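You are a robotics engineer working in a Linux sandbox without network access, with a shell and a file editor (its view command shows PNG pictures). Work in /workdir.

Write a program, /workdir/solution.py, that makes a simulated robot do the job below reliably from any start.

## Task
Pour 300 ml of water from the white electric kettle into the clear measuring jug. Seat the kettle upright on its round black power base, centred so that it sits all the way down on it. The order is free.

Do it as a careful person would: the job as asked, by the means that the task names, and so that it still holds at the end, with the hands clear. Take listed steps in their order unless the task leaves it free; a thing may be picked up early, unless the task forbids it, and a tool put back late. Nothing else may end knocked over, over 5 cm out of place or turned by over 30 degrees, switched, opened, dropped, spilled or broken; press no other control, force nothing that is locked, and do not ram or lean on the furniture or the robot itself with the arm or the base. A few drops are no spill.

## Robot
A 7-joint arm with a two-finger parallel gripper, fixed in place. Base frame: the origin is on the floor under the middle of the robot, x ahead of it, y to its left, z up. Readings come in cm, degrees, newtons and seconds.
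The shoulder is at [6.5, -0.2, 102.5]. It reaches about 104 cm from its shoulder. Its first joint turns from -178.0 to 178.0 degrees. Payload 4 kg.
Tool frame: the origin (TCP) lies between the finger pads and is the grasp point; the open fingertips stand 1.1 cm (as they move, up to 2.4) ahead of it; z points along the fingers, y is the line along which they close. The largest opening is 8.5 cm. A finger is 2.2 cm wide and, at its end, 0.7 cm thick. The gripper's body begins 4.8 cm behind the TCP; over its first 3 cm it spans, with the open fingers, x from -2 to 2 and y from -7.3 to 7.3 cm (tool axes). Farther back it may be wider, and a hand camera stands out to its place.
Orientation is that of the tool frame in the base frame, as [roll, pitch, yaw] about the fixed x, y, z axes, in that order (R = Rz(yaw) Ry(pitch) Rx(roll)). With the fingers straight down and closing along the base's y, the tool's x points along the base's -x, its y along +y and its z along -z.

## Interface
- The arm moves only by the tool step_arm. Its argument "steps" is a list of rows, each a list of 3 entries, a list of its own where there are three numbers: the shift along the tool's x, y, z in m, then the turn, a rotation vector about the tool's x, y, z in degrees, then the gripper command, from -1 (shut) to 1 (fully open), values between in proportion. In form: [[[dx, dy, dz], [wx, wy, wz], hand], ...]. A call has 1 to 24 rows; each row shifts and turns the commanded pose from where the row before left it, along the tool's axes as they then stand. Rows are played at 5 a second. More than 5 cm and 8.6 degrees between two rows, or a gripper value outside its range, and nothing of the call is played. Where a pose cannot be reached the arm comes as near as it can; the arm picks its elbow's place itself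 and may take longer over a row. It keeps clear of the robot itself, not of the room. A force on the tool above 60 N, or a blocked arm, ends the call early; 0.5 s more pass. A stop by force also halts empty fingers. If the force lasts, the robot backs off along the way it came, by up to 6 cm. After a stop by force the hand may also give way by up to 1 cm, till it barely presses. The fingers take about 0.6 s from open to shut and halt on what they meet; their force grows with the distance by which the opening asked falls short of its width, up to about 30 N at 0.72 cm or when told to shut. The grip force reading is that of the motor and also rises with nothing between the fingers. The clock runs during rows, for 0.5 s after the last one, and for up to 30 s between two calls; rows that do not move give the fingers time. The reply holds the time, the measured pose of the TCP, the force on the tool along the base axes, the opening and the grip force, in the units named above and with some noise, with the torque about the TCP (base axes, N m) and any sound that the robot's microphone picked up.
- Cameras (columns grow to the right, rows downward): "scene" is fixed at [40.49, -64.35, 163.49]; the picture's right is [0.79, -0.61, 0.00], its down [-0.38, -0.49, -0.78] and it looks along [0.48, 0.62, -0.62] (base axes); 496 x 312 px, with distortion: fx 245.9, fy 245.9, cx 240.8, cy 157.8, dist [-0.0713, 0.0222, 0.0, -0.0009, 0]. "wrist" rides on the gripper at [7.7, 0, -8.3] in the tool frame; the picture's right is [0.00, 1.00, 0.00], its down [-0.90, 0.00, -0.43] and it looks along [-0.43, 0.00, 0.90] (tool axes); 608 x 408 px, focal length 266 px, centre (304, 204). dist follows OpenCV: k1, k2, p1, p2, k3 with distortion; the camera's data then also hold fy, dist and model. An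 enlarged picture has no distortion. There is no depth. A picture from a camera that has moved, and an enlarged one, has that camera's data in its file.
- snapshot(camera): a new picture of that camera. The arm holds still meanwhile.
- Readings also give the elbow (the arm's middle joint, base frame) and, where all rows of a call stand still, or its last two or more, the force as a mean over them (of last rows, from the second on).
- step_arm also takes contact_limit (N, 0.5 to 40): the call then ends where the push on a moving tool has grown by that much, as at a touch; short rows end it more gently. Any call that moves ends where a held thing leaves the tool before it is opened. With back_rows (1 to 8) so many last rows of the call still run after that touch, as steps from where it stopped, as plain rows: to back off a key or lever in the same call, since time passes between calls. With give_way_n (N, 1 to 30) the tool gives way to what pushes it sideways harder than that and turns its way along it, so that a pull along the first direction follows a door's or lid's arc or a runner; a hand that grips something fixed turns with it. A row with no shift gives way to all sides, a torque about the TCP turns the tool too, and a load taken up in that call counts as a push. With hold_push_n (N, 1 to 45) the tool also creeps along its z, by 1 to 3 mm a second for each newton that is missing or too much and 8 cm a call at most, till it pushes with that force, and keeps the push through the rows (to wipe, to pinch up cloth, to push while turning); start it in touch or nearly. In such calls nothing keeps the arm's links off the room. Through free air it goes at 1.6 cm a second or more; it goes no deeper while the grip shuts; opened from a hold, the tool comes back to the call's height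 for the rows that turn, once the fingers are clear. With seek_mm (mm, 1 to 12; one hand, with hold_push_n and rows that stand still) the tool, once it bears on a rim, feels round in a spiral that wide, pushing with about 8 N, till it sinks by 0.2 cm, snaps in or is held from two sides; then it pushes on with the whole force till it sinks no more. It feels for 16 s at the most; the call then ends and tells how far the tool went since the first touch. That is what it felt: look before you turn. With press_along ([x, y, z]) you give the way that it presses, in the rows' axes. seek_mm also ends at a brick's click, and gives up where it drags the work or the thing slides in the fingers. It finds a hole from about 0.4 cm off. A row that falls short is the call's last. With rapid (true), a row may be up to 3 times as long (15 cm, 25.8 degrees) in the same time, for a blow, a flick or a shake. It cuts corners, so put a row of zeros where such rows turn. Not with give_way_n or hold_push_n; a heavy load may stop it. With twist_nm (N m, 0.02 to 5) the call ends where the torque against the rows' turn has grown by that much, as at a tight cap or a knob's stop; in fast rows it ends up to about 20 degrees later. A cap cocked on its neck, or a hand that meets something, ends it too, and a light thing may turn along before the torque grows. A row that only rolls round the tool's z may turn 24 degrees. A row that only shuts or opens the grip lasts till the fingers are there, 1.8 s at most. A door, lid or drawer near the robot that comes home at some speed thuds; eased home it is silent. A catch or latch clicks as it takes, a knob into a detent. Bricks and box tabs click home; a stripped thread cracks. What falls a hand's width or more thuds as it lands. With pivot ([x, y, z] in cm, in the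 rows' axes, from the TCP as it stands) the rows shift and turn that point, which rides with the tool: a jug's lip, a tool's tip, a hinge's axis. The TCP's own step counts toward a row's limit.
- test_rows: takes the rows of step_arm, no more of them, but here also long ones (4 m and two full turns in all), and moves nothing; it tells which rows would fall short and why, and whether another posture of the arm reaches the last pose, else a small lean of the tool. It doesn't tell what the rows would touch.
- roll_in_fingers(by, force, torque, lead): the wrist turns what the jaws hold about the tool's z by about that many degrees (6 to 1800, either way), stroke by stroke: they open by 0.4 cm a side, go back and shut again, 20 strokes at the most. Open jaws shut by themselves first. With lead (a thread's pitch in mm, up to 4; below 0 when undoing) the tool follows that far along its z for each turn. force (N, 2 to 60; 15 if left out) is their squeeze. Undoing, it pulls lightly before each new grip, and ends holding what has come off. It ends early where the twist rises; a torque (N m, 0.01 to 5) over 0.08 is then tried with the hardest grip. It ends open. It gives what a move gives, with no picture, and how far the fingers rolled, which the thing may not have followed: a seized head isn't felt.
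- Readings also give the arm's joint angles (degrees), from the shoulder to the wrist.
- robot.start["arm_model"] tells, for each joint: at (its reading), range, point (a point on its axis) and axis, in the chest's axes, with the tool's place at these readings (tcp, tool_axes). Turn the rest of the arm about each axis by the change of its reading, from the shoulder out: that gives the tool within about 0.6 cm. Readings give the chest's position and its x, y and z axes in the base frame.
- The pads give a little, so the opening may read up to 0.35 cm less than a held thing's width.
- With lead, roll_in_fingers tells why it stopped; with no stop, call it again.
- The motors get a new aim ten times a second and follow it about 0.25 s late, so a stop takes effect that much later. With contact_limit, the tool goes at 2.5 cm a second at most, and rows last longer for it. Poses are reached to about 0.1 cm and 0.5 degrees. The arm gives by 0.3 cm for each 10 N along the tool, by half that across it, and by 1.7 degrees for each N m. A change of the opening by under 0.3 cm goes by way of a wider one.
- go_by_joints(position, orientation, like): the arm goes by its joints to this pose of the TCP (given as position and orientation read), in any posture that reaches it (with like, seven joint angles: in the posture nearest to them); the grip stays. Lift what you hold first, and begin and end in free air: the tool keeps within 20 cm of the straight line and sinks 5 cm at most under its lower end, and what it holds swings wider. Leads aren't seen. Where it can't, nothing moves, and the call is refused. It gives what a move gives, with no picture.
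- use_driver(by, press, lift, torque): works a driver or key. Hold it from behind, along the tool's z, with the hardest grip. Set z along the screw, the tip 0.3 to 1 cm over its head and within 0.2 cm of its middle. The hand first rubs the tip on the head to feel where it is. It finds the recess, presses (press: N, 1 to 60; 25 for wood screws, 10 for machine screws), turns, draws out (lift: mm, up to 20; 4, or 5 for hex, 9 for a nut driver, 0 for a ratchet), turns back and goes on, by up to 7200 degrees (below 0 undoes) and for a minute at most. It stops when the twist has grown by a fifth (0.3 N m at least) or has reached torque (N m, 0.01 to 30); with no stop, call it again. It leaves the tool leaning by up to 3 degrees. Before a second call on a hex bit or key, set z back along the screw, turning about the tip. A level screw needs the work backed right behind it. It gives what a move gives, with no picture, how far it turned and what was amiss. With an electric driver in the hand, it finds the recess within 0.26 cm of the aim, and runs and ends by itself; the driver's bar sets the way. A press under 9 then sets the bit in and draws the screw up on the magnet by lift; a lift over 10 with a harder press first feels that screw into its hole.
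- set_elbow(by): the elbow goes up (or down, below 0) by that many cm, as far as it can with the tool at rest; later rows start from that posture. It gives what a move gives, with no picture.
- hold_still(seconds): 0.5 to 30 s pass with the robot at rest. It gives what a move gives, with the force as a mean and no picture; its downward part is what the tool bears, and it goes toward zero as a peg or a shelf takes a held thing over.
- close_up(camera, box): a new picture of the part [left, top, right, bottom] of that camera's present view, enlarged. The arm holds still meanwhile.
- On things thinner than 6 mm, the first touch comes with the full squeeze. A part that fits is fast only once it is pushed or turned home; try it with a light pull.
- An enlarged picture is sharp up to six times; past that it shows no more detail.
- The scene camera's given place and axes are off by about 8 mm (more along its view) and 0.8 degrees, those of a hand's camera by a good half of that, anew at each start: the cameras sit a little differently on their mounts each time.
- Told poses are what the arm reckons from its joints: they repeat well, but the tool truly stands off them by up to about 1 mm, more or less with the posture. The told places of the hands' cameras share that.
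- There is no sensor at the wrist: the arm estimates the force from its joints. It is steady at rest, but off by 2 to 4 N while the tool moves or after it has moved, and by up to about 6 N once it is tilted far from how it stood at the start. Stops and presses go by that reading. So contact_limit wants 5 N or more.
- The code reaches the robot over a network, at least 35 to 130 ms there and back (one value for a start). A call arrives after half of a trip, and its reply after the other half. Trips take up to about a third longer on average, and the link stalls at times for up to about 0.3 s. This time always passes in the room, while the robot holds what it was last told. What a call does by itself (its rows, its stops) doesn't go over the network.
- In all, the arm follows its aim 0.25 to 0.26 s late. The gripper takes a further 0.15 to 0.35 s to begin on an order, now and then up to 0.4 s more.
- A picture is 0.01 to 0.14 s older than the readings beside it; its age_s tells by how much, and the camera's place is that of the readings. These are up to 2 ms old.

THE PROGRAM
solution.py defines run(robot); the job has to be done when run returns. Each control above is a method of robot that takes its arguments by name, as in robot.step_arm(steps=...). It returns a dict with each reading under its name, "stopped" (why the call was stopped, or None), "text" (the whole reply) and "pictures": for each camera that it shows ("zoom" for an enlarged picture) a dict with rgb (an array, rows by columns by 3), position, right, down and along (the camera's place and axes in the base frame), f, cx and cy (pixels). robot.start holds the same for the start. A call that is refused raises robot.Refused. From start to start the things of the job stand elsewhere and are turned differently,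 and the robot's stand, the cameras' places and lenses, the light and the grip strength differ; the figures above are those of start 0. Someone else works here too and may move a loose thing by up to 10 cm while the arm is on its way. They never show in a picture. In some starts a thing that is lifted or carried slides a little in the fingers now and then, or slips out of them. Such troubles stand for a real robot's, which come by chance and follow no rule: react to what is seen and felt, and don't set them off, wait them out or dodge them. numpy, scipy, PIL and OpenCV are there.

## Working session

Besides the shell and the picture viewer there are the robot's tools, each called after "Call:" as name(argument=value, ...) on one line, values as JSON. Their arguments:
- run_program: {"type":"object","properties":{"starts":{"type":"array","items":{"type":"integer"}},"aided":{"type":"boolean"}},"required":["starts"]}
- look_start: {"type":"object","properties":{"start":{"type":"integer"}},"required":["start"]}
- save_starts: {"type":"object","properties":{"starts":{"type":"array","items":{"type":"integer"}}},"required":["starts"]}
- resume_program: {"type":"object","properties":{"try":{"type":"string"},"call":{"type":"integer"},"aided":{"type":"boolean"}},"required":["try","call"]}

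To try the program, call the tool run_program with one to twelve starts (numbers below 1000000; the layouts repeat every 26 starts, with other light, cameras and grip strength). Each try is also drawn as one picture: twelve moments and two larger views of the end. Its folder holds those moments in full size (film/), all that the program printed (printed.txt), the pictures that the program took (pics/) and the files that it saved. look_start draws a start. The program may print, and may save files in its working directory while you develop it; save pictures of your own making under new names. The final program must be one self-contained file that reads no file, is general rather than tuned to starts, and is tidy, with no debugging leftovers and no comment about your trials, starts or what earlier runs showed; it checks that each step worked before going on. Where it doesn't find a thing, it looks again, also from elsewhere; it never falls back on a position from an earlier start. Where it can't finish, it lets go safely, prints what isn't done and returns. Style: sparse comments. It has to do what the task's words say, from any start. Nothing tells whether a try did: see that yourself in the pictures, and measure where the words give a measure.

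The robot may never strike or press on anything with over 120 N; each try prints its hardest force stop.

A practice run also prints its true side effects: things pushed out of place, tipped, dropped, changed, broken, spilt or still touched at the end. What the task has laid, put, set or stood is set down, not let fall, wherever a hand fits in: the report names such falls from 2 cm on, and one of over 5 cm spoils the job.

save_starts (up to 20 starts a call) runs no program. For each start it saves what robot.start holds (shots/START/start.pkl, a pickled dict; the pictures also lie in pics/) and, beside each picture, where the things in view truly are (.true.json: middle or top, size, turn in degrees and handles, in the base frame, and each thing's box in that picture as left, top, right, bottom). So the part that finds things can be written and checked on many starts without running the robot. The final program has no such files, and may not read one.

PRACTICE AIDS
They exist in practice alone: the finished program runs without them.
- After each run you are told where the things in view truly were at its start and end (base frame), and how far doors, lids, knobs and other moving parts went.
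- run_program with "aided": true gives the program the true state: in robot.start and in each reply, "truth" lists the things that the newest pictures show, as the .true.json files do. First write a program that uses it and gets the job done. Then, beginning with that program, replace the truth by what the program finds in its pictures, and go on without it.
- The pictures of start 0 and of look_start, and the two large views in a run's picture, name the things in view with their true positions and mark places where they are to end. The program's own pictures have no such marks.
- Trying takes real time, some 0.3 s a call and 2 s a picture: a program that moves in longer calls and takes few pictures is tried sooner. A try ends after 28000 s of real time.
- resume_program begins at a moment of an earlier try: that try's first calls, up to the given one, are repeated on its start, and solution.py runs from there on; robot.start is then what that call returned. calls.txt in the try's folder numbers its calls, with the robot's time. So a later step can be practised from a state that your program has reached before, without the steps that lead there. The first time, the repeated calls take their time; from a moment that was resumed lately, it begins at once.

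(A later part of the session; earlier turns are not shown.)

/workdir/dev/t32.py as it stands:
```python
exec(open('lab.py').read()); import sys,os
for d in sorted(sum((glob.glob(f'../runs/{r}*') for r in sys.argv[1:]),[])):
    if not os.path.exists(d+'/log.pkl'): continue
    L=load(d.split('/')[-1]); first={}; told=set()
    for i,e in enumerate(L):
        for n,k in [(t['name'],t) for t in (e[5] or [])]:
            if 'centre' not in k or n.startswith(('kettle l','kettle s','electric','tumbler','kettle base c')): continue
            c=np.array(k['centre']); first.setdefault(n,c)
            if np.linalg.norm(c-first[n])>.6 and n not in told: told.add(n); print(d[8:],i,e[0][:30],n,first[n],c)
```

Call:
run_program(starts=[4,5,21,22,12,20,19,18,24,25], aided=true)

```text
start 4: the program ran to its end; ended at 319 s after 251 calls; force stops 0; side effects: none; picture: runs/040_start4/film.png
truly, at the start (base frame, cm): electric kettle middle [29.4, 39.0, 97.8], turned -88.0 degrees; measuring jug middle [31.0, 3.7, 95.2], turned -57.0 degrees; kettle base top [71.3, 14.3, 89.7], turned -96.0 degrees; kettle lid middle [29.4, 41.8, 107.9], turned to -0.0 degrees (shut 0.0, open 82.0); kettle switch middle [19.9, 36.2, 90.2], turned to -0.0 degrees (shut 0.0, open 14.0)
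truly, at the end (base frame, cm): electric kettle middle [69.6, 11.8, 99.4], turned -122.0 degrees; measuring jug middle [31.0, 3.7, 95.2], turned -57.0 degrees; kettle lid middle [71.1, 14.2, 109.5], turned to -0.0 degrees (shut 0.0, open 82.0); kettle switch middle [60.1, 14.8, 91.8], turned to 0.0 degrees (shut 0.0, open 14.0); kettle base middle [71.3, 14.3, 89.1], turned -96.0 degrees; lunch box lid middle [97.1, 5.0, 115.0], turned to -0.0 degrees (shut 0.0, open 105.0); tumbler middle [64.2, 35.5, 95.0], turned -90.0 degrees; lid middle [84.0, -14.0, 104.7], turned -90.0 degrees; kitchen scale middle [66.5, -7.5, 88.9], turned -90.0 degrees; lunch box middle [97.4, 5.0, 110.4], turned -93.0 degrees; teaspoon middle [51.0, 34.5, 88.7], turned -82.0 degrees; teacup middle [97.4, 26.0, 111.4], turned -60.0 degrees; kettle base plug middle [91.9, -2.0, 97.5], turned -90.0 degrees; kettle base cord middle [86.1, 2.5, 89.4]
truly, parts that move: kettle lid turns from 0 (shut) to 82 (open) degrees: -0 at the start, -0 to -0 on the way, -0 at the end; kettle switch turns from 0 (shut) to 14 (open) degrees: -0 at the start, -0 to -0 on the way, 0 at the end; kitchen scale tare button slides from 0 (shut) to 2 (open) mm: -0 at the start, -0 to -0 on the way, -0 at the end; lunch box lid turns from 0 (shut) to 105 (open) degrees: -0 at the start, -0 to -0 on the way, -0 at the end; top drawer slides from 0 (shut) to 475 (open) mm: 0 at the start, 0 to 0 on the way, 0 at the end; second drawer slides from 0 (shut) to 475 (open) mm: 0 at the start, 0 to 0 on the way, 0 at the end
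Starting over: the jug was not found.
Starting over: the jug was not found.
Done: the jug holds about 303 ml and the kettle is seated on its base.

start 5: the program ran to its end; ended at 221 s after 177 calls; force stops 0; side effects: none; picture: runs/040_start5/film.png
truly, at the start (base frame, cm): electric kettle middle [33.1, 16.2, 97.8], turned -22.0 degrees; measuring jug middle [37.0, -6.7, 95.2], turned 8.0 degrees; kettle base top [73.2, 17.3, 89.7], turned -87.0 degrees; kettle lid middle [30.5, 17.3, 107.9], turned to -0.0 degrees (shut 0.0, open 82.0); kettle switch middle [31.6, 6.4, 90.2], turned to -0.0 degrees (shut 0.0, open 14.0); dish cloth middle [40.9, -21.3, 89.4], its own corners [[38.8, -17.6, 88.1], [35.0, -23.3, 88.1], [48.1, -28.5, 88.1], [50.4, -9.8, 88.1]], 30% lying open; kitchen scale tare button middle [57.9, -13.0, 89.9], slid to -0.0 (shut 0.0, open 0.2)
truly, at the end (base frame, cm): electric kettle middle [72.5, 13.9, 99.4], turned -103.0 degrees; measuring jug middle [37.0, -6.7, 95.2], turned 8.0 degrees; kettle lid middle [73.2, 16.6, 109.5], turned to -0.0 degrees (shut 0.0, open 82.0); kettle switch middle [62.5, 13.7, 91.8], turned to 0.0 degrees (shut 0.0, open 14.0); lunch box lid middle [97.1, 5.0, 115.0], turned to -0.0 degrees (shut 0.0, open 105.0); kettle base middle [73.2, 17.3, 89.1], turned -87.0 degrees; lid middle [84.0, -14.0, 104.7], turned -90.0 degrees; lunch box middle [97.4, 5.0, 110.4], turned -93.0 degrees; kitchen scale middle [66.5, -7.5, 88.9], turned -90.0 degrees; tumbler middle [64.2, 35.5, 95.0], turned -90.0 degrees; teacup middle [97.4, 26.0, 111.4], turned -60.0 degrees; kettle base plug middle [91.9, -2.0, 97.5], turned -90.0 degrees; kitchen scale tare button middle [57.9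, -13.0, 89.9], slid to -0.0 (shut 0.0, open 0.2); kettle base cord middle [87.1, 5.3, 89.8]; teaspoon middle [51.0, 34.5, 88.7], turned -82.0 degrees; glass storage jar middle [84.0, -14.0, 96.2], turned -90.0 degrees
truly, parts that move: kettle lid turns from 0 (shut) to 82 (open) degrees: -0 at the start, -0 to -0 on the way, -0 at the end; kettle switch turns from 0 (shut) to 14 (open) degrees: -0 at the start, -0 to -0 on the way, 0 at the end; kitchen scale tare button slides from 0 (shut) to 2 (open) mm: -0 at the start, -0 to -0 on the way, -0 at the end; top drawer slides from 0 (shut) to 475 (open) mm: 0 at the start, 0 to 0 on the way, 0 at the end; second drawer slides from 0 (shut) to 475 (open) mm: 0 at the start, 0 to 0 on the way, 0 at the end; dial turns from 0 (shut) to 355 (open) degrees: 0 at the start, 0 to 0 on the way, 0 at the end; lunch box lid turns from 0 (shut) to 105 (open) degrees: -0 at the start, -0 to -0 on the way, -0 at the end
Starting over: the kettle is not where it was.
Done: the jug holds about 301 ml and the kettle is seated on its base.

start 21: the program ran to its end; ended at 1198 s after 898 calls; force stops 0; side effects: none; picture: runs/040_start21/film.png
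truly, at the start (base frame, cm): electric kettle middle [27.9, 34.6, 97.8], turned 93.0 degrees; measuring jug middle [30.2, 7.0, 95.2], turned 112.0 degrees; kettle base top [74.0, 20.0, 89.7], turned -90.0 degrees; kettle lid middle [28.0, 31.8, 107.9], turned to -0.0 degrees (shut 0.0, open 82.0); dish cloth middle [40.9, -16.3, 89.4], its own corners [[38.8, -12.6, 88.1], [35.0, -18.3, 88.1], [48.1, -23.5, 88.1], [50.4, -4.9, 88.1]], 30% lying open; kitchen scale tare button middle [57.9, -8.0, 89.9], slid to -0.0 (shut 0.0, open 0.2)
truly, at the end (base frame, cm): electric kettle middle [72.1, 17.2, 99.4], turned -119.0 degrees; measuring jug middle [30.2, 7.0, 95.2], turned 112.0 degrees; kettle lid middle [73.5, 19.6, 109.5], turned to -0.0 degrees (shut 0.0, open 82.0); kettle switch middle [62.5, 19.8, 91.8], turned to 0.0 degrees (shut 0.0, open 14.0); lunch box lid middle [97.1, 10.0, 115.0], turned to -0.0 degrees (shut 0.0, open 105.0); kettle base middle [74.0, 20.0, 89.1], turned -90.0 degrees; lid middle [84.0, -9.0, 104.7], turned -90.0 degrees; lunch box middle [97.4, 10.0, 110.4], turned -93.0 degrees; kitchen scale middle [66.5, -2.5, 88.9], turned -90.0 degrees; tumbler middle [64.2, 40.5, 95.0], turned -90.0 degrees; teacup middle [97.4, 31.0, 111.4], turned -60.0 degrees; kettle base plug middle [91.9, 3.0, 97.5], turned -90.0 degrees; teaspoon middle [51.0, 39.5, 88.7], turned -82.0 degrees; kettle base cord middle [87.7, 8.2, 89.3]; glass storage jar middle [84.0, -9.0, 96.2], turned -90.0 degrees; teapot lid middle [69.4, -22.5, 100.9], turned 0.0 degrees
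truly, parts that move: kettle lid turns from 0 (shut) to 82 (open) degrees: -0 at the start, -0 to -0 on the way, -0 at the end; kitchen scale tare button slides from 0 (shut) to 2 (open) mm: -0 at the start, -0 to -0 on the way, -0 at the end; kettle switch turns from 0 (shut) to 14 (open) degrees: -0 at the start, -0 to -0 on the way, 0 at the end; top drawer slides from 0 (shut) to 475 (open) mm: 0 at the start, 0 to 0 on the way, 0 at the end; second drawer slides from 0 (shut) to 475 (open) mm: 0 at the start, 0 to 0 on the way, 0 at the end; lunch box lid turns from 0 (shut) to 105 (open) degrees: -0 at the start, -0 to -0 on the way, -0 at the end
Starting over: the scene camera does not show the jug and its level.
Starting over: the scene camera does not show the jug and its level.
Starting over: the scene camera does not show the jug and its level.
Starting over: the scene camera does not show the jug and its level.
Starting over: the scene camera does not show the jug and its level.
Starting over: the scene camera does not show the jug and its level.
Starting over: the scene camera does not show the jug and its level.
Starting over: the scene camera does not show the jug and its level.
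Done: the jug holds about 287 ml and the kettle is seated on its base.

start 22: the program ran to its end; ended at 236 s after 180 calls; force stops 0; side effects: none; picture: runs/040_start22/film.png
truly, at the start (base frame, cm): electric kettle middle [34.4, 44.5, 97.8], turned -9.0 degrees; measuring jug middle [44.8, 13.7, 95.2], turned -98.0 degrees; kettle base top [80.2, 30.3, 89.7], turned -160.0 degrees; kettle lid middle [31.6, 45.0, 107.9], turned to -0.0 degrees (shut 0.0, open 82.0); kettle switch middle [35.3, 34.6, 90.2], turned to -0.0 degrees (shut 0.0, open 14.0)
truly, at the end (base frame, cm): electric kettle middle [79.3, 27.4, 99.4], turned -113.0 degrees; measuring jug middle [44.8, 13.7, 95.2], turned -98.0 degrees; kettle lid middle [80.5, 29.9, 109.5], turned to -0.0 degrees (shut 0.0, open 82.0); lunch box lid middle [97.1, 20.0, 115.0], turned to -0.0 degrees (shut 0.0, open 105.0); lunch box middle [97.4, 20.0, 110.4], turned -93.0 degrees; kettle switch middle [69.5, 28.9, 91.8], turned to 0.0 degrees (shut 0.0, open 14.0); lid middle [84.0, 1.0, 104.7], turned -90.0 degrees; teacup middle [97.4, 41.0, 111.4], turned -60.0 degrees; kettle base plug middle [91.9, 13.0, 97.5], turned -90.0 degrees; kettle base middle [80.2, 30.3, 89.1], turned -160.0 degrees; kettle base cord middle [85.2, 15.0, 89.4]; kitchen scale middle [66.5, 7.5, 88.9], turned -90.0 degrees; tumbler middle [64.2, 50.5, 95.0], turned -90.0 degrees; glass storage jar middle [84.0, 1.0, 96.2], turned -90.0 degrees; cereal bowl middle [97.4, -2.0, 111.7], turned -90.0 degrees; kitchen scale tare button middle [57.9, 2.0, 89.9], slid to -0.0 (shut 0.0, open 0.2)
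truly, parts that move: kettle lid turns from 0 (shut) to 82 (open) degrees: -0 at the start, -0 to -0 on the way, -0 at the end; kettle switch turns from 0 (shut) to 14 (open) degrees: -0 at the start, -0 to -0 on the way, 0 at the end; top drawer slides from 0 (shut) to 475 (open) mm: 0 at the start, 0 to 0 on the way, 0 at the end; lunch box lid turns from 0 (shut) to 105 (open) degrees: -0 at the start, -0 to -0 on the way, -0 at the end; dial turns from 0 (shut) to 355 (open) degrees: 0 at the start, 0 to 0 on the way, 0 at the end; kitchen scale tare button slides from 0 (shut) to 2 (open) mm: -0 at the start, -0 to -0 on the way, -0 at the end
Starting over: the kettle is not where it was.
Done: the jug holds about 302 ml and the kettle is seated on its base.

start 12: the program ran to its end; ended at 315 s after 239 calls; force stops 0; side effects: none; picture: runs/040_start12/film.png
truly, at the start (base frame, cm): electric kettle middle [41.2, 44.7, 97.8], turned 12.0 degrees; measuring jug middle [45.4, 1.5, 95.2], turned 72.0 degrees; kettle base top [90.2, 13.2, 91.0], turned -83.0 degrees; kettle lid middle [38.4, 44.1, 107.9], turned to -0.0 degrees (shut 0.0, open 82.0); kettle switch middle [45.6, 35.8, 90.2], turned to -0.0 degrees (shut 0.0, open 14.0)
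truly, at the end (base frame, cm): electric kettle middle [88.4, 10.5, 99.8], turned -116.0 degrees; measuring jug middle [45.4, 1.5, 95.2], turned 72.0 degrees; kettle lid middle [89.3, 13.3, 109.8], turned to -0.0 degrees (shut 0.0, open 82.0); lunch box lid middle [107.1, 10.0, 115.0], turned to -0.0 degrees (shut 0.0, open 105.0); lid middle [94.0, -9.0, 104.7], turned -90.0 degrees; lunch box middle [107.4, 10.0, 110.4], turned -93.0 degrees; kettle switch middle [78.9, 12.2, 91.8], turned to 0.0 degrees (shut 0.0, open 14.0); kettle base plug middle [101.9, 3.0, 97.5], turned -90.0 degrees; kettle base middle [90.2, 12.8, 89.5], turned -91.0 degrees; kitchen scale middle [76.1, -2.8, 88.9], turned -89.0 degrees; cereal bowl middle [107.4, -12.0, 111.7], turned -90.0 degrees; glass storage jar middle [94.0, -9.0, 96.2], turned -90.0 degrees; teacup middle [107.4, 31.0, 111.4], turned -60.0 degrees; teapot lid middle [79.4, -22.5, 100.9], turned 0.0 degrees; kitchen scale tare button middle [67.6, -8.4, 89.9], slid to -0.0 (shut 0.0, open 0.2); kettle base cord middle [100.6, 6.4, 89.5]
truly, parts that move: kettle lid turns from 0 (shut) to 82 (open) degrees: -0 at the start, -0 to -0 on the way, -0 at the end; kettle switch turns from 0 (shut) to 14 (open) degrees: -0 at the start, -0 to -0 on the way, 0 at the end; lunch box lid turns from 0 (shut) to 105 (open) degrees: -0 at the start, -0 to -0 on the way, -0 at the end; kitchen scale tare button slides from 0 (shut) to 2 (open) mm: -0 at the start, -0 to -0 on the way, -0 at the end; top drawer slides from 0 (shut) to 475 (open) mm: 0 at the start, 0 to 0 on the way, 0 at the end
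Done: the jug holds about 299 ml and the kettle is seated on its base.

start 20: the program ran to its end; ended at 483 s after 424 calls; force stops 0; side effects: none; picture: runs/040_start20/film.png
truly, at the start (base frame, cm): electric kettle middle [37.0, 25.9, 97.8], turned 175.0 degrees; measuring jug middle [40.2, -3.9, 95.2], turned -174.0 degrees; kettle base top [87.1, 8.5, 90.6], turned 125.0 degrees; dish cloth middle [45.9, -16.3, 89.4], its own corners [[43.8, -12.6, 88.1], [40.0, -18.3, 88.1], [53.1, -23.5, 88.1], [55.4, -4.9, 88.1]], 30% lying open; kettle lid middle [39.8, 25.6, 107.9], turned to -0.0 degrees (shut 0.0, open 82.0); kitchen scale tare button middle [61.6, -9.0, 89.9], slid to -0.0 (shut 0.0, open 0.2)
truly, at the end (base frame, cm): electric kettle middle [86.6, 6.3, 100.7], turned -122.0 degrees; measuring jug middle [40.2, -3.9, 95.2], turned -174.0 degrees; kettle lid middle [88.6, 9.4, 110.5], turned to -0.0 degrees (shut 0.0, open 82.0); lunch box lid middle [102.1, 10.0, 115.0], turned to -0.0 degrees (shut 0.0, open 105.0); lid middle [89.0, -9.0, 104.7], turned -90.0 degrees; lunch box middle [102.4, 10.0, 110.4], turned -93.0 degrees; kettle switch middle [76.8, 9.0, 93.4], turned to 0.0 degrees (shut 0.0, open 14.0); kettle base plug middle [96.9, 3.0, 97.5], turned -89.0 degrees; cereal bowl middle [102.4, -12.0, 111.7], turned -90.0 degrees; glass storage jar middle [89.0, -9.0, 96.2], turned -90.0 degrees; teacup middle [102.4, 31.0, 111.4], turned -60.0 degrees; kettle base middle [87.6, 8.8, 89.9], turned 129.0 degrees; kitchen scale middle [70.2, -3.4, 88.9], turned -89.0 degrees; teapot lid middle [74.4, -22.5, 100.9], turned 0.0 degrees; kitchen scale tare button middle [61.6, -9.0, 89.9], slid to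 -0.0 (shut 0.0, open 0.2); dial middle [102.4, -27.0, 113.1], turned to 0.0 degrees (shut 0.0, open 355.0)
truly, parts that move: kettle lid turns from 0 (shut) to 82 (open) degrees: -0 at the start, -0 to -0 on the way, -0 at the end; kitchen scale tare button slides from 0 (shut) to 2 (open) mm: -0 at the start, -0 to -0 on the way, -0 at the end; kettle switch turns from 0 (shut) to 14 (open) degrees: -0 at the start, -0 to -0 on the way, 0 at the end; lunch box lid turns from 0 (shut) to 105 (open) degrees: -0 at the start, -0 to -0 on the way, -0 at the end; dial turns from 0 (shut) to 355 (open) degrees: 0 at the start, 0 to 0 on the way, 0 at the end; top drawer slides from 0 (shut) to 475 (open) mm: 0 at the start, 0 to 0 on the way, 0 at the end
Starting over: the arm found no way.
Starting over: the arm found no way.
Starting over: the arm found no way.
Starting over: the arm found no way.
Starting over: the arm found no way.
Done: the jug holds about 301 ml and the kettle is seated on its base.

start 19: the program ran to its end; ended at 395 s after 309 calls; force stops 0; side effects: none; picture: runs/040_start19/film.png
truly, at the start (base frame, cm): electric kettle middle [34.4, 22.3, 97.8], turned -90.0 degrees; measuring jug middle [31.8, -7.6, 95.2], turned 162.0 degrees; kettle base top [82.7, 0.8, 90.0], turned -114.0 degrees; dish cloth middle [40.9, -26.3, 89.4], its own corners [[38.8, -22.6, 88.1], [35.0, -28.3, 88.1], [48.1, -33.5, 88.1], [50.4, -14.9, 88.1]], 30% lying open; kitchen scale tare button middle [57.5, -18.6, 89.9], slid to -0.0 (shut 0.0, open 0.2); kettle lid middle [34.5, 25.1, 107.9], turned to -0.0 degrees (shut 0.0, open 82.0)
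truly, at the end (base frame, cm): electric kettle middle [80.1, -2.6, 100.3], turned -113.0 degrees; measuring jug middle [31.8, -7.6, 95.2], turned 162.0 degrees; kettle lid middle [79.7, 0.2, 110.3], turned to -0.0 degrees (shut 0.0, open 82.0); lid middle [84.0, -19.0, 104.7], turned -90.0 degrees; lunch box lid middle [97.1, 0.0, 115.0], turned to -0.0 degrees (shut 0.0, open 105.0); lunch box middle [97.4, 0.0, 110.4], turned -93.0 degrees; kettle switch middle [71.6, -1.3, 91.2], turned to -0.0 degrees (shut 0.0, open 14.0); kettle base plug middle [91.9, -7.0, 97.5], turned -90.0 degrees; cereal bowl middle [97.4, -22.0, 111.7], turned -90.0 degrees; glass storage jar middle [84.0, -19.0, 96.2], turned -90.0 degrees; kitchen scale middle [65.9, -12.8, 88.9], turned -88.0 degrees; kettle base middle [83.5, 0.4, 89.5], turned -114.0 degrees; teapot lid middle [69.4, -32.5, 100.9], turned 0.0 degrees; kettle base cord middle [90.0, -4.6, 90.2]; teacup middle [97.4, 21.0, 111.4], turned -60.0 degrees; kitchen scale tare button middle [57.5, -18.6, 89.9], slid to -0.0 (shut 0.0, open 0.2)
truly, parts that move: kitchen scale tare button slides from 0 (shut) to 2 (open) mm: -0 at the start, -0 to -0 on the way, -0 at the end; kettle lid turns from 0 (shut) to 82 (open) degrees: -0 at the start, -0 to -0 on the way, -0 at the end; kettle switch turns from 0 (shut) to 14 (open) degrees: -0 at the start, -0 to -0 on the way, -0 at the end; lunch box lid turns from 0 (shut) to 105 (open) degrees: -0 at the start, -0 to -0 on the way, -0 at the end; top drawer slides from 0 (shut) to 475 (open) mm: 0 at the start, 0 to 0 on the way, 0 at the end; dial turns from 0 (shut) to 355 (open) degrees: 0 at the start, 0 to 0 on the way, 0 at the end; second drawer slides from 0 (shut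) to 475 (open) mm: 0 at the start, 0 to 0 on the way, 0 at the end
Starting over: the jug was not found.
Not done: the kettle is not seated on its base.

start 18: the program ran to its end; ended at 188 s after 135 calls; force stops 0; side effects: none; picture: runs/040_start18/film.png
truly, at the start (base frame, cm): electric kettle middle [47.0, 24.8, 97.8], turned -90.0 degrees; measuring jug middle [48.0, 3.5, 95.2], turned -90.0 degrees; kettle base top [84.0, 20.0, 89.7], turned -90.0 degrees; kettle lid middle [47.1, 27.6, 107.9], turned to -0.0 degrees (shut 0.0, open 82.0); kettle switch middle [37.3, 22.4, 90.2], turned to -0.0 degrees (shut 0.0, open 14.0); dish cloth middle [50.9, -16.3, 89.4], its own corners [[48.8, -12.6, 88.1], [45.0, -18.3, 88.1], [58.1, -23.5, 88.1], [60.4, -4.9, 88.1]], 30% lying open
truly, at the end (base frame, cm): electric kettle middle [82.2, 17.4, 99.4], turned -123.0 degrees; measuring jug middle [48.0, 3.5, 95.2], turned -90.0 degrees; kettle lid middle [83.7, 19.7, 109.5], turned to -0.0 degrees (shut 0.0, open 82.0); kettle switch middle [72.7, 20.6, 91.8], turned to 0.0 degrees (shut 0.0, open 14.0); lunch box lid middle [107.1, 10.0, 115.0], turned to -0.0 degrees (shut 0.0, open 105.0); kettle base middle [84.0, 20.0, 89.1], turned -90.0 degrees; lunch box middle [107.4, 10.0, 110.4], turned -93.0 degrees; tumbler middle [74.2, 40.5, 95.0], turned -90.0 degrees; lid middle [94.0, -9.0, 104.7], turned -90.0 degrees; kitchen scale middle [76.5, -2.5, 88.9], turned -90.0 degrees; teacup middle [107.4, 31.0, 111.4], turned -60.0 degrees; kettle base plug middle [101.9, 3.0, 97.5], turned -90.0 degrees; teaspoon middle [61.0, 39.5, 88.7], turned -82.0 degrees; kettle base cord middle [97.7, 8.2, 89.3]; glass storage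 jar middle [94.0, -9.0, 96.2], turned -90.0 degrees; tumbler middle [74.2, 50.0, 95.0], turned -90.0 degrees
truly, parts that move: kettle lid turns from 0 (shut) to 82 (open) degrees: -0 at the start, -0 to -0 on the way, -0 at the end; kettle switch turns from 0 (shut) to 14 (open) degrees: -0 at the start, -0 to -0 on the way, 0 at the end; top drawer slides from 0 (shut) to 475 (open) mm: 0 at the start, 0 to 0 on the way, 0 at the end; second drawer slides from 0 (shut) to 475 (open) mm: 0 at the start, 0 to 0 on the way, 0 at the end; kitchen scale tare button slides from 0 (shut) to 2 (open) mm: -0 at the start, -0 to -0 on the way, -0 at the end; lunch box lid turns from 0 (shut) to 105 (open) degrees: -0 at the start, -0 to -0 on the way, -0 at the end
Done: the jug holds about 297 ml and the kettle is seated on its base.

start 24: the program ran to its end; ended at 181 s after 133 calls; force stops 0; side effects: none; picture: runs/040_start24/film.png
truly, at the start (base frame, cm): electric kettle middle [32.3, 42.9, 97.8], turned -84.0 degrees; measuring jug middle [36.3, 6.1, 95.2], turned -116.0 degrees; kettle base top [82.5, 26.9, 89.7], turned -174.0 degrees; dish cloth middle [40.9, -11.3, 89.4], its own corners [[38.8, -7.6, 88.1], [35.0, -13.3, 88.1], [48.1, -18.5, 88.1], [50.4, 0.2, 88.1]], 30% lying open; kitchen scale tare button middle [57.9, -3.0, 89.9], slid to -0.0 (shut 0.0, open 0.2); teapot lid middle [69.4, -17.5, 100.9], turned 0.0 degrees; teapot middle [69.0, -17.5, 93.9], turned 0.0 degrees
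truly, at the end (base frame, cm): electric kettle middle [81.1, 24.0, 99.4], turned -113.0 degrees; measuring jug middle [36.3, 6.1, 95.2], turned -116.0 degrees; kettle lid middle [82.2, 26.6, 109.5], turned to -0.0 degrees (shut 0.0, open 82.0); lunch box lid middle [97.1, 15.0, 115.0], turned to -0.0 degrees (shut 0.0, open 105.0); lunch box middle [97.4, 15.0, 110.4], turned -93.0 degrees; kettle switch middle [71.3, 25.5, 91.8], turned to 0.0 degrees (shut 0.0, open 14.0); teacup middle [97.4, 36.0, 111.4], turned -60.0 degrees; lid middle [84.0, -4.0, 104.7], turned -90.0 degrees; kettle base plug middle [91.9, 8.0, 97.5], turned -90.0 degrees; kettle base middle [82.5, 26.9, 89.1], turned -174.0 degrees; kettle base cord middle [84.8, 11.4, 89.6]; tumbler middle [64.2, 45.5, 95.0], turned -90.0 degrees; kitchen scale middle [66.5, 2.5, 88.9], turned -90.0 degrees; cereal bowl middle [97.4, -7.0, 111.7], turned -90.0 degrees; glass storage jar middle [84.0, -4.0, 96.2], turned -90.0 degrees; funnel middle [97.4, 53.0, 114.5], turned -90.0 degrees
truly, parts that move: kitchen scale tare button slides from 0 (shut) to 2 (open) mm: -0 at the start, -0 to -0 on the way, -0 at the end; kettle lid turns from 0 (shut) to 82 (open) degrees: -0 at the start, -0 to -0 on the way, -0 at the end; kettle switch turns from 0 (shut) to 14 (open) degrees: -0 at the start, -0 to -0 on the way, 0 at the end; top drawer slides from 0 (shut) to 475 (open) mm: 0 at the start, 0 to 0 on the way, 0 at the end; second drawer slides from 0 (shut) to 475 (open) mm: 0 at the start, 0 to 0 on the way, 0 at the end; lunch box lid turns from 0 (shut) to 105 (open) degrees: -0 at the start, -0 to -0 on the way, -0 at the end
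Done: the jug holds about 304 ml and the kettle is seated on its base.

start 25: the program ran to its end; ended at 200 s after 135 calls; force stops 0; side effects: none; picture: runs/040_start25/film.png
truly, at the start (base frame, cm): electric kettle middle [41.8, 16.9, 97.8], turned 101.0 degrees; measuring jug middle [34.6, -9.7, 95.2], turned 56.0 degrees; kettle base top [72.1, 13.9, 89.7], turned -82.0 degrees; kettle lid middle [42.3, 14.1, 107.9], turned to -0.0 degrees (shut 0.0, open 82.0); kettle switch middle [50.8, 21.1, 90.2], turned to -0.0 degrees (shut 0.0, open 14.0); dish cloth middle [45.9, -21.3, 89.4], its own corners [[43.8, -17.6, 88.1], [40.0, -23.3, 88.1], [53.1, -28.5, 88.1], [55.4, -9.9, 88.1]], 30% lying open
truly, at the end (base frame, cm): electric kettle middle [71.3, 10.6, 99.4], turned -102.0 degrees; measuring jug middle [34.6, -9.7, 95.2], turned 56.0 degrees; kettle lid middle [71.9, 13.4, 109.5], turned to -0.0 degrees (shut 0.0, open 82.0); kettle switch middle [61.3, 10.3, 91.8], turned to 0.0 degrees (shut 0.0, open 14.0); kettle base middle [72.2, 13.8, 89.1], turned -82.0 degrees; kitchen scale middle [71.5, -7.5, 88.9], turned -90.0 degrees; lid middle [89.0, -14.0, 104.7], turned -90.0 degrees; lunch box lid middle [102.1, 5.0, 115.0], turned to -0.0 degrees (shut 0.0, open 105.0); tumbler middle [69.2, 35.5, 95.0], turned -90.0 degrees; lunch box middle [102.4, 5.0, 110.4], turned -93.0 degrees; kettle base cord middle [89.0, 4.4, 90.3]; kettle base plug middle [96.9, -2.0, 97.5], turned -90.0 degrees; teapot lid middle [74.4, -27.5, 100.9], turned 0.0 degrees; teaspoon middle [56.0, 34.5, 88.7], turned -82.0 degrees; glass storage jar middle [89.0, -14.0, 96.2], turned -90.0 degrees
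truly, parts that move: kettle lid turns from 0 (shut) to 82 (open) degrees: -0 at the start, -0 to -0 on the way, -0 at the end; kettle switch turns from 0 (shut) to 14 (open) degrees: -0 at the start, -0 to -0 on the way, 0 at the end; top drawer slides from 0 (shut) to 475 (open) mm: 0 at the start, 0 to 0 on the way, 0 at the end; second drawer slides from 0 (shut) to 475 (open) mm: 0 at the start, 0 to 0 on the way, 0 at the end; kitchen scale tare button slides from 0 (shut) to 2 (open) mm: -0 at the start, -0 to -0 on the way, -0 at the end; lunch box lid turns from 0 (shut) to 105 (open) degrees: -0 at the start, -0 to -0 on the way, -0 at the end
Done: the jug holds about 298 ml and the kettle is seated on its base.
```

```bash
cd /workdir/dev; python3 sm.py 040 | sed -E 's/#[0-9]+ sight False 0.00 11.31; //g' | cut -c1-700; python3 t32.py 040; python3 t54.py 040 | sed -E 's/[0-9.]+ err \[[^]]*\] true off//g'
```

```text
4(L4); #2R; #2R; #2R; #6R; #7R; #8R; #13 places 1.29 1.15 1.02; #15 jug 0.64 0.13; #17 jug 0.59 2.55; #19 jug 0.61 1.05; #21 jug 0.46 0.52; #23 jug 0.51 0.88; #25 jug 0.30 0.34; #38 jug 0.65 0.55; #40 jug 0.55 2.42; #42 jug 0.54 0.49; #44 jug 0.39 2.44; #46 jug 0.41 1.32; #48 jug 0.58 1.09; #61R; 75.0:-(0.40@1.26) 80.0:152~ 84.6:275~ 85.2:303~; seated 0.87 0.09 0.23 0.22 0.91 | r 1 1 0 s -0.2 0.2 0.3; 
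5(L5); #6R; #7R; #8R; #15 jug 0.70 0.36; plan 61.46 12.00 35.00; #16 see 0.16 1.59 | r 0 0 2 s -3.2 -9.4 -0.0; #29 jug 0.72 0.29; plan 10.70 12.00 -90.00; 75.0:50 80.0:170 83.8:268 84.8:301; seated 0.82 0.11 -0.16 -0.20 0.40 | r 0 0 1 s -0.2 0.1 -0.1; 
12(L12); #7R; #13 survey 0.97 0.89 10.56; #19 inspect 3 0.96 90.08 13.27 91.21 10.03 176.04; #21 jug 0.68 0.22; 75.0:90 80.0:214 81.8:272 82.6:299; #37 down 0.90 -10.46 0.40; seated 0.89 -0.16 0.10 -0.35 9.24 | r 0 0 1 s 0.1 0.0 0.2; #47 down 2.40 -10.51 2.50; seated 0.89 0.30 0.10 -0.43 6.89 | r 1 0 1 s 0.1 0.1 0.2; #54 see 0.91 0.80 | r 1 0 5 s 0.1 -0.8 0.2; #57 down 2.10 -10.15 0.80; seated 0.87 0.12 -0.02 -0.75 3.34 | r 1 0 0 s 0.1 0.1 0.2; 
18(L18); #6R; #7R; #8R; plan 8.92 0.00 -20.00; 75.0:64 80.0:178 83.4:268 84.4:297; seated 0.86 0.20 -0.10 0.12 0.87 | r 1 0 -1 s 0.1 0.4 0.2; 
19(L19); #13 survey 0.96 0.85 3.43; #19 inspect 3 0.91 82.75 0.85 90.29 3.01 81.04; #21 jug 0.66 0.68; #23 jug 0.48 3.46; #25 jug 0.28 1.67; #27 jug 0.50 0.96; #29 jug 0.31 0.98; #31 jug 0.37 0.73; #36R; #42 survey 0.94 0.86 3.21; #48 inspect 3 0.92 82.74 0.83 90.28 2.92 72.64; #50 jug 0.67 0.82; 65.0:-(0.52@1.46) 75.0:77 80.0:203 82.3:265~ 83.4:296~; #65 base 0.58 1.30; #66 base 0.69 1.13; #67 down 0.90 -3.88 7.10; seated 0.85 0.66 0.12 0.67 9.34 | r 1 0 0 s 0.1 0.1 0.2; #76 base 0.55 0.58; #77 down 1.80 -3.33 8.30; seated 0.91 0.71 0.25 0.61 10.72 | r 1 0 0 s 0.1 0.1 0.2; #86 base 0.62 0.60; #87 held 0.95 1.07 | r -1 0 0 s 0.1 -0.1 0.2; #87 down 1.20 -5.86 6.20; seated 0.87 0.69 0.06 0.44 
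20(L20); #7R; #13 survey 0.98 0.67 0.97; #19 inspect 3 0.85 87.08 8.47 90.79 6.68 43.44; #21R; #21R; #21R; #21R; #32 survey 0.98 0.69 2.52; #38 inspect 3 0.86 87.06 8.44 90.77 6.56 41.95; #40R; #40R; #40R; #40R; #51 survey 0.98 0.62 0.72; #57 inspect 3 0.82 87.01 8.53 90.65 6.44 48.64; #59R; #59R; #59R; #59R; #70 survey 0.97 0.65 4.45; #76 inspect 3 0.84 87.09 8.45 90.79 6.54 41.29; #78R; #83R; #89 survey 0.97 0.73 1.60; #95 inspect 3 0.84 87.05 8.49 90.74 6.50 44.16; #97R; #97R; #97R; #97R; #98R; #98R; #98R; #108 survey 0.97 0.64 0.70; #114 inspect 3 0.83 87.13 8.45 90.78 6.85 39.58; 75.0:57 80.0:167 84.0:265 85.1:301; seated 0.88 0.83 -0.24 0.10 4.42 | r 1 0 0 s 0.0 0.2 0.2; 
21(L21); #7R; #8R; plan 6.50 0.00 -70.00; #46 held 0.98 0.97 | r -1 -1 -2 s 0.2 -0.0 0.4; 75.0:61; #99 held 0.97 1.28 | r 0 0 2 s 0.1 -0.5 0.2; 80.0:271; 80.8:273; 81.6:277; 82.1:283; 82.4:287; #235 see 0.80 0.91 | r 0 0 -4 s -0.1 0.8 0.0; seated 0.86 0.31 0.10 0.21 0.91 | r 1 0 0 s -0.2 0.1 0.3; 
22(L22); #7R; #16 see 0.23 3.23 | r 0 0 -18 s 5.2 4.4 0.0; #21R; #32R; 80.0:160 84.3:261 85.5:302~; seated 0.82 0.39 -0.03 0.05 0.95 | r 1 0 1 s -0.0 0.2 0.1; 
24(L24); #6R; #7R; #8R; #15R; 75.0:86 80.0:204 82.3:264 83.4:289~ 83.5:304; seated 0.81 -0.00 -0.11 0.04 0.71 | r 1 0 0 s -0.0 0.2 0.1; 
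25(L25); #7R; #8R; #15 jug 0.70 0.24; plan 7.81 8.00 -120.00; 75.0:67 80.0:183 83.2:265 84.3:298~; seated 0.86 -0.08 -0.11 0.09 1.15 | r 1 1 0 s 0.1 0.2 0.2; 
040_start12 57 withdraw/set_down/seat kettle base [90.3 13.2 90.5] [90.2 12.8 89.5]
040_start19 84 see_held/hook_kettle/pick_up kettle base [82.7  0.8 89.5] [83.1  0.3 89.5]
040_start20 132 withdraw/set_down/seat kettle base [87.1  8.4 90.1] [87.6  8.8 89.9]
040_start12 |  [-0.3  0.2 -0.1] |  [ 0.2  0.2 -0.1] |  [-0.1  0.1 -0. ]
040_start18 |  [-0.2  0.1 -0.1]
040_start19 |  [-0.2 -0.   0.8] |  [-0.5 -0.2  0.8] |  [-0.7 -0.4  0.7]
040_start20 |  [ 0.2 -0.5  0.3]
040_start21 |  [-0.4 -0.1 -0.1]
040_start22 |  [ 0.4 -0.  -0.1]
040_start24 |  [-0.2  0.  -0.1]
040_start25 |  [-0.2 -0.1 -0.1]
040_start4 |  [-0.1  0.2 -0.1]
040_start5 |  [ 0.  -0.3 -0.1]Traceback (most recent call last):
  File "/workdir/dev/t54.py", line 17, in <module>
    grid(it,3,1)
    ~~~~^^^^^^^^
  File "/workdir/dev/show.py", line 4, in grid
    w=int(max(i.shape[1] for _,i in items)*scale);h=int(max(i.shape[0] for _,i in items)*scale)
          ~~~^^^^^^^^^^^^^^^^^^^^^^^^^^^^^
ValueError: max() iterable argument is empty
```

```bash
cd /workdir/dev; ls; wc -l p*.py; cat mk.sh fin.sh
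```

```text
cand.pkl
dbg.py
e1.py
e10.py
e11.py
e12.py
e13.py
e14.py
e15.py
e16.py
e17.py
e18.py
e2.py
e3.py
e4.py
e5.py
e6.py
e7.py
e8.py
e9.py
ed.py
fin.sh
gauge.pkl
lab.py
lay.pkl
lib0.py
marks.npy
mk.sh
mont.py
mounts.pkl
old2_job.py
old2_plan.py
old3_job.py
old3_plan.py
old_arm.py
old_job.py
old_kin.py
p0_head.py
p1_kin.py
p2_arm.py
p3_view.py
p4_fit.py
p5_things.py
p6_tall.py
p7_plan.py
p8_job.py
posts.pkl
posts2.pkl
show.py
sm.py
t1.py
t10.py
t11.py
t12.py
t13.py
t14.py
t15.py
t16.py
t17.py
t18.py
t19.py
t2.py
t20.py
t21.py
t22.py
t23.py
t24.py
t25.py
t26.py
t27.py
t28.py
t29.py
t3.py
t30.py
t31.py
t32.py
t33.py
t34.py
t35.py
t36.py
t37.py
t38.py
t39.py
t4.py
t40.py
t41.py
t42.py
t43.py
t44.py
t45.py
t46.py
t47.py
t48.py
t49.py
t5.py
t50.py
t51.py
t52.py
t53.py
t54.py
t55.py
t6.py
t7.py
t8.py
t9.py
vis0.py
   93 p0_head.py
   46 p1_kin.py
  115 p2_arm.py
   66 p3_view.py
   86 p4_fit.py
  102 p5_things.py
   34 p6_tall.py
  162 p7_plan.py
  348 p8_job.py
 1052 total
#!/bin/sh
cd /workdir/dev; cat p0_head.py p1_kin.py p2_arm.py p3_view.py p4_fit.py p5_things.py p6_tall.py p7_plan.py p8_job.py "$@" > ../solution.py; python3 -m py_compile ../solution.py
#!/bin/sh
cd /workdir/dev; cat p0_head.py p1_kin.py p2_arm.py p3_view.py p4_fit.py p5_things.py p6_tall.py p7_plan.py p8_job.py | grep -v '^ *note(' > ../solution.py; python3 -m py_compile ../solution.py
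```

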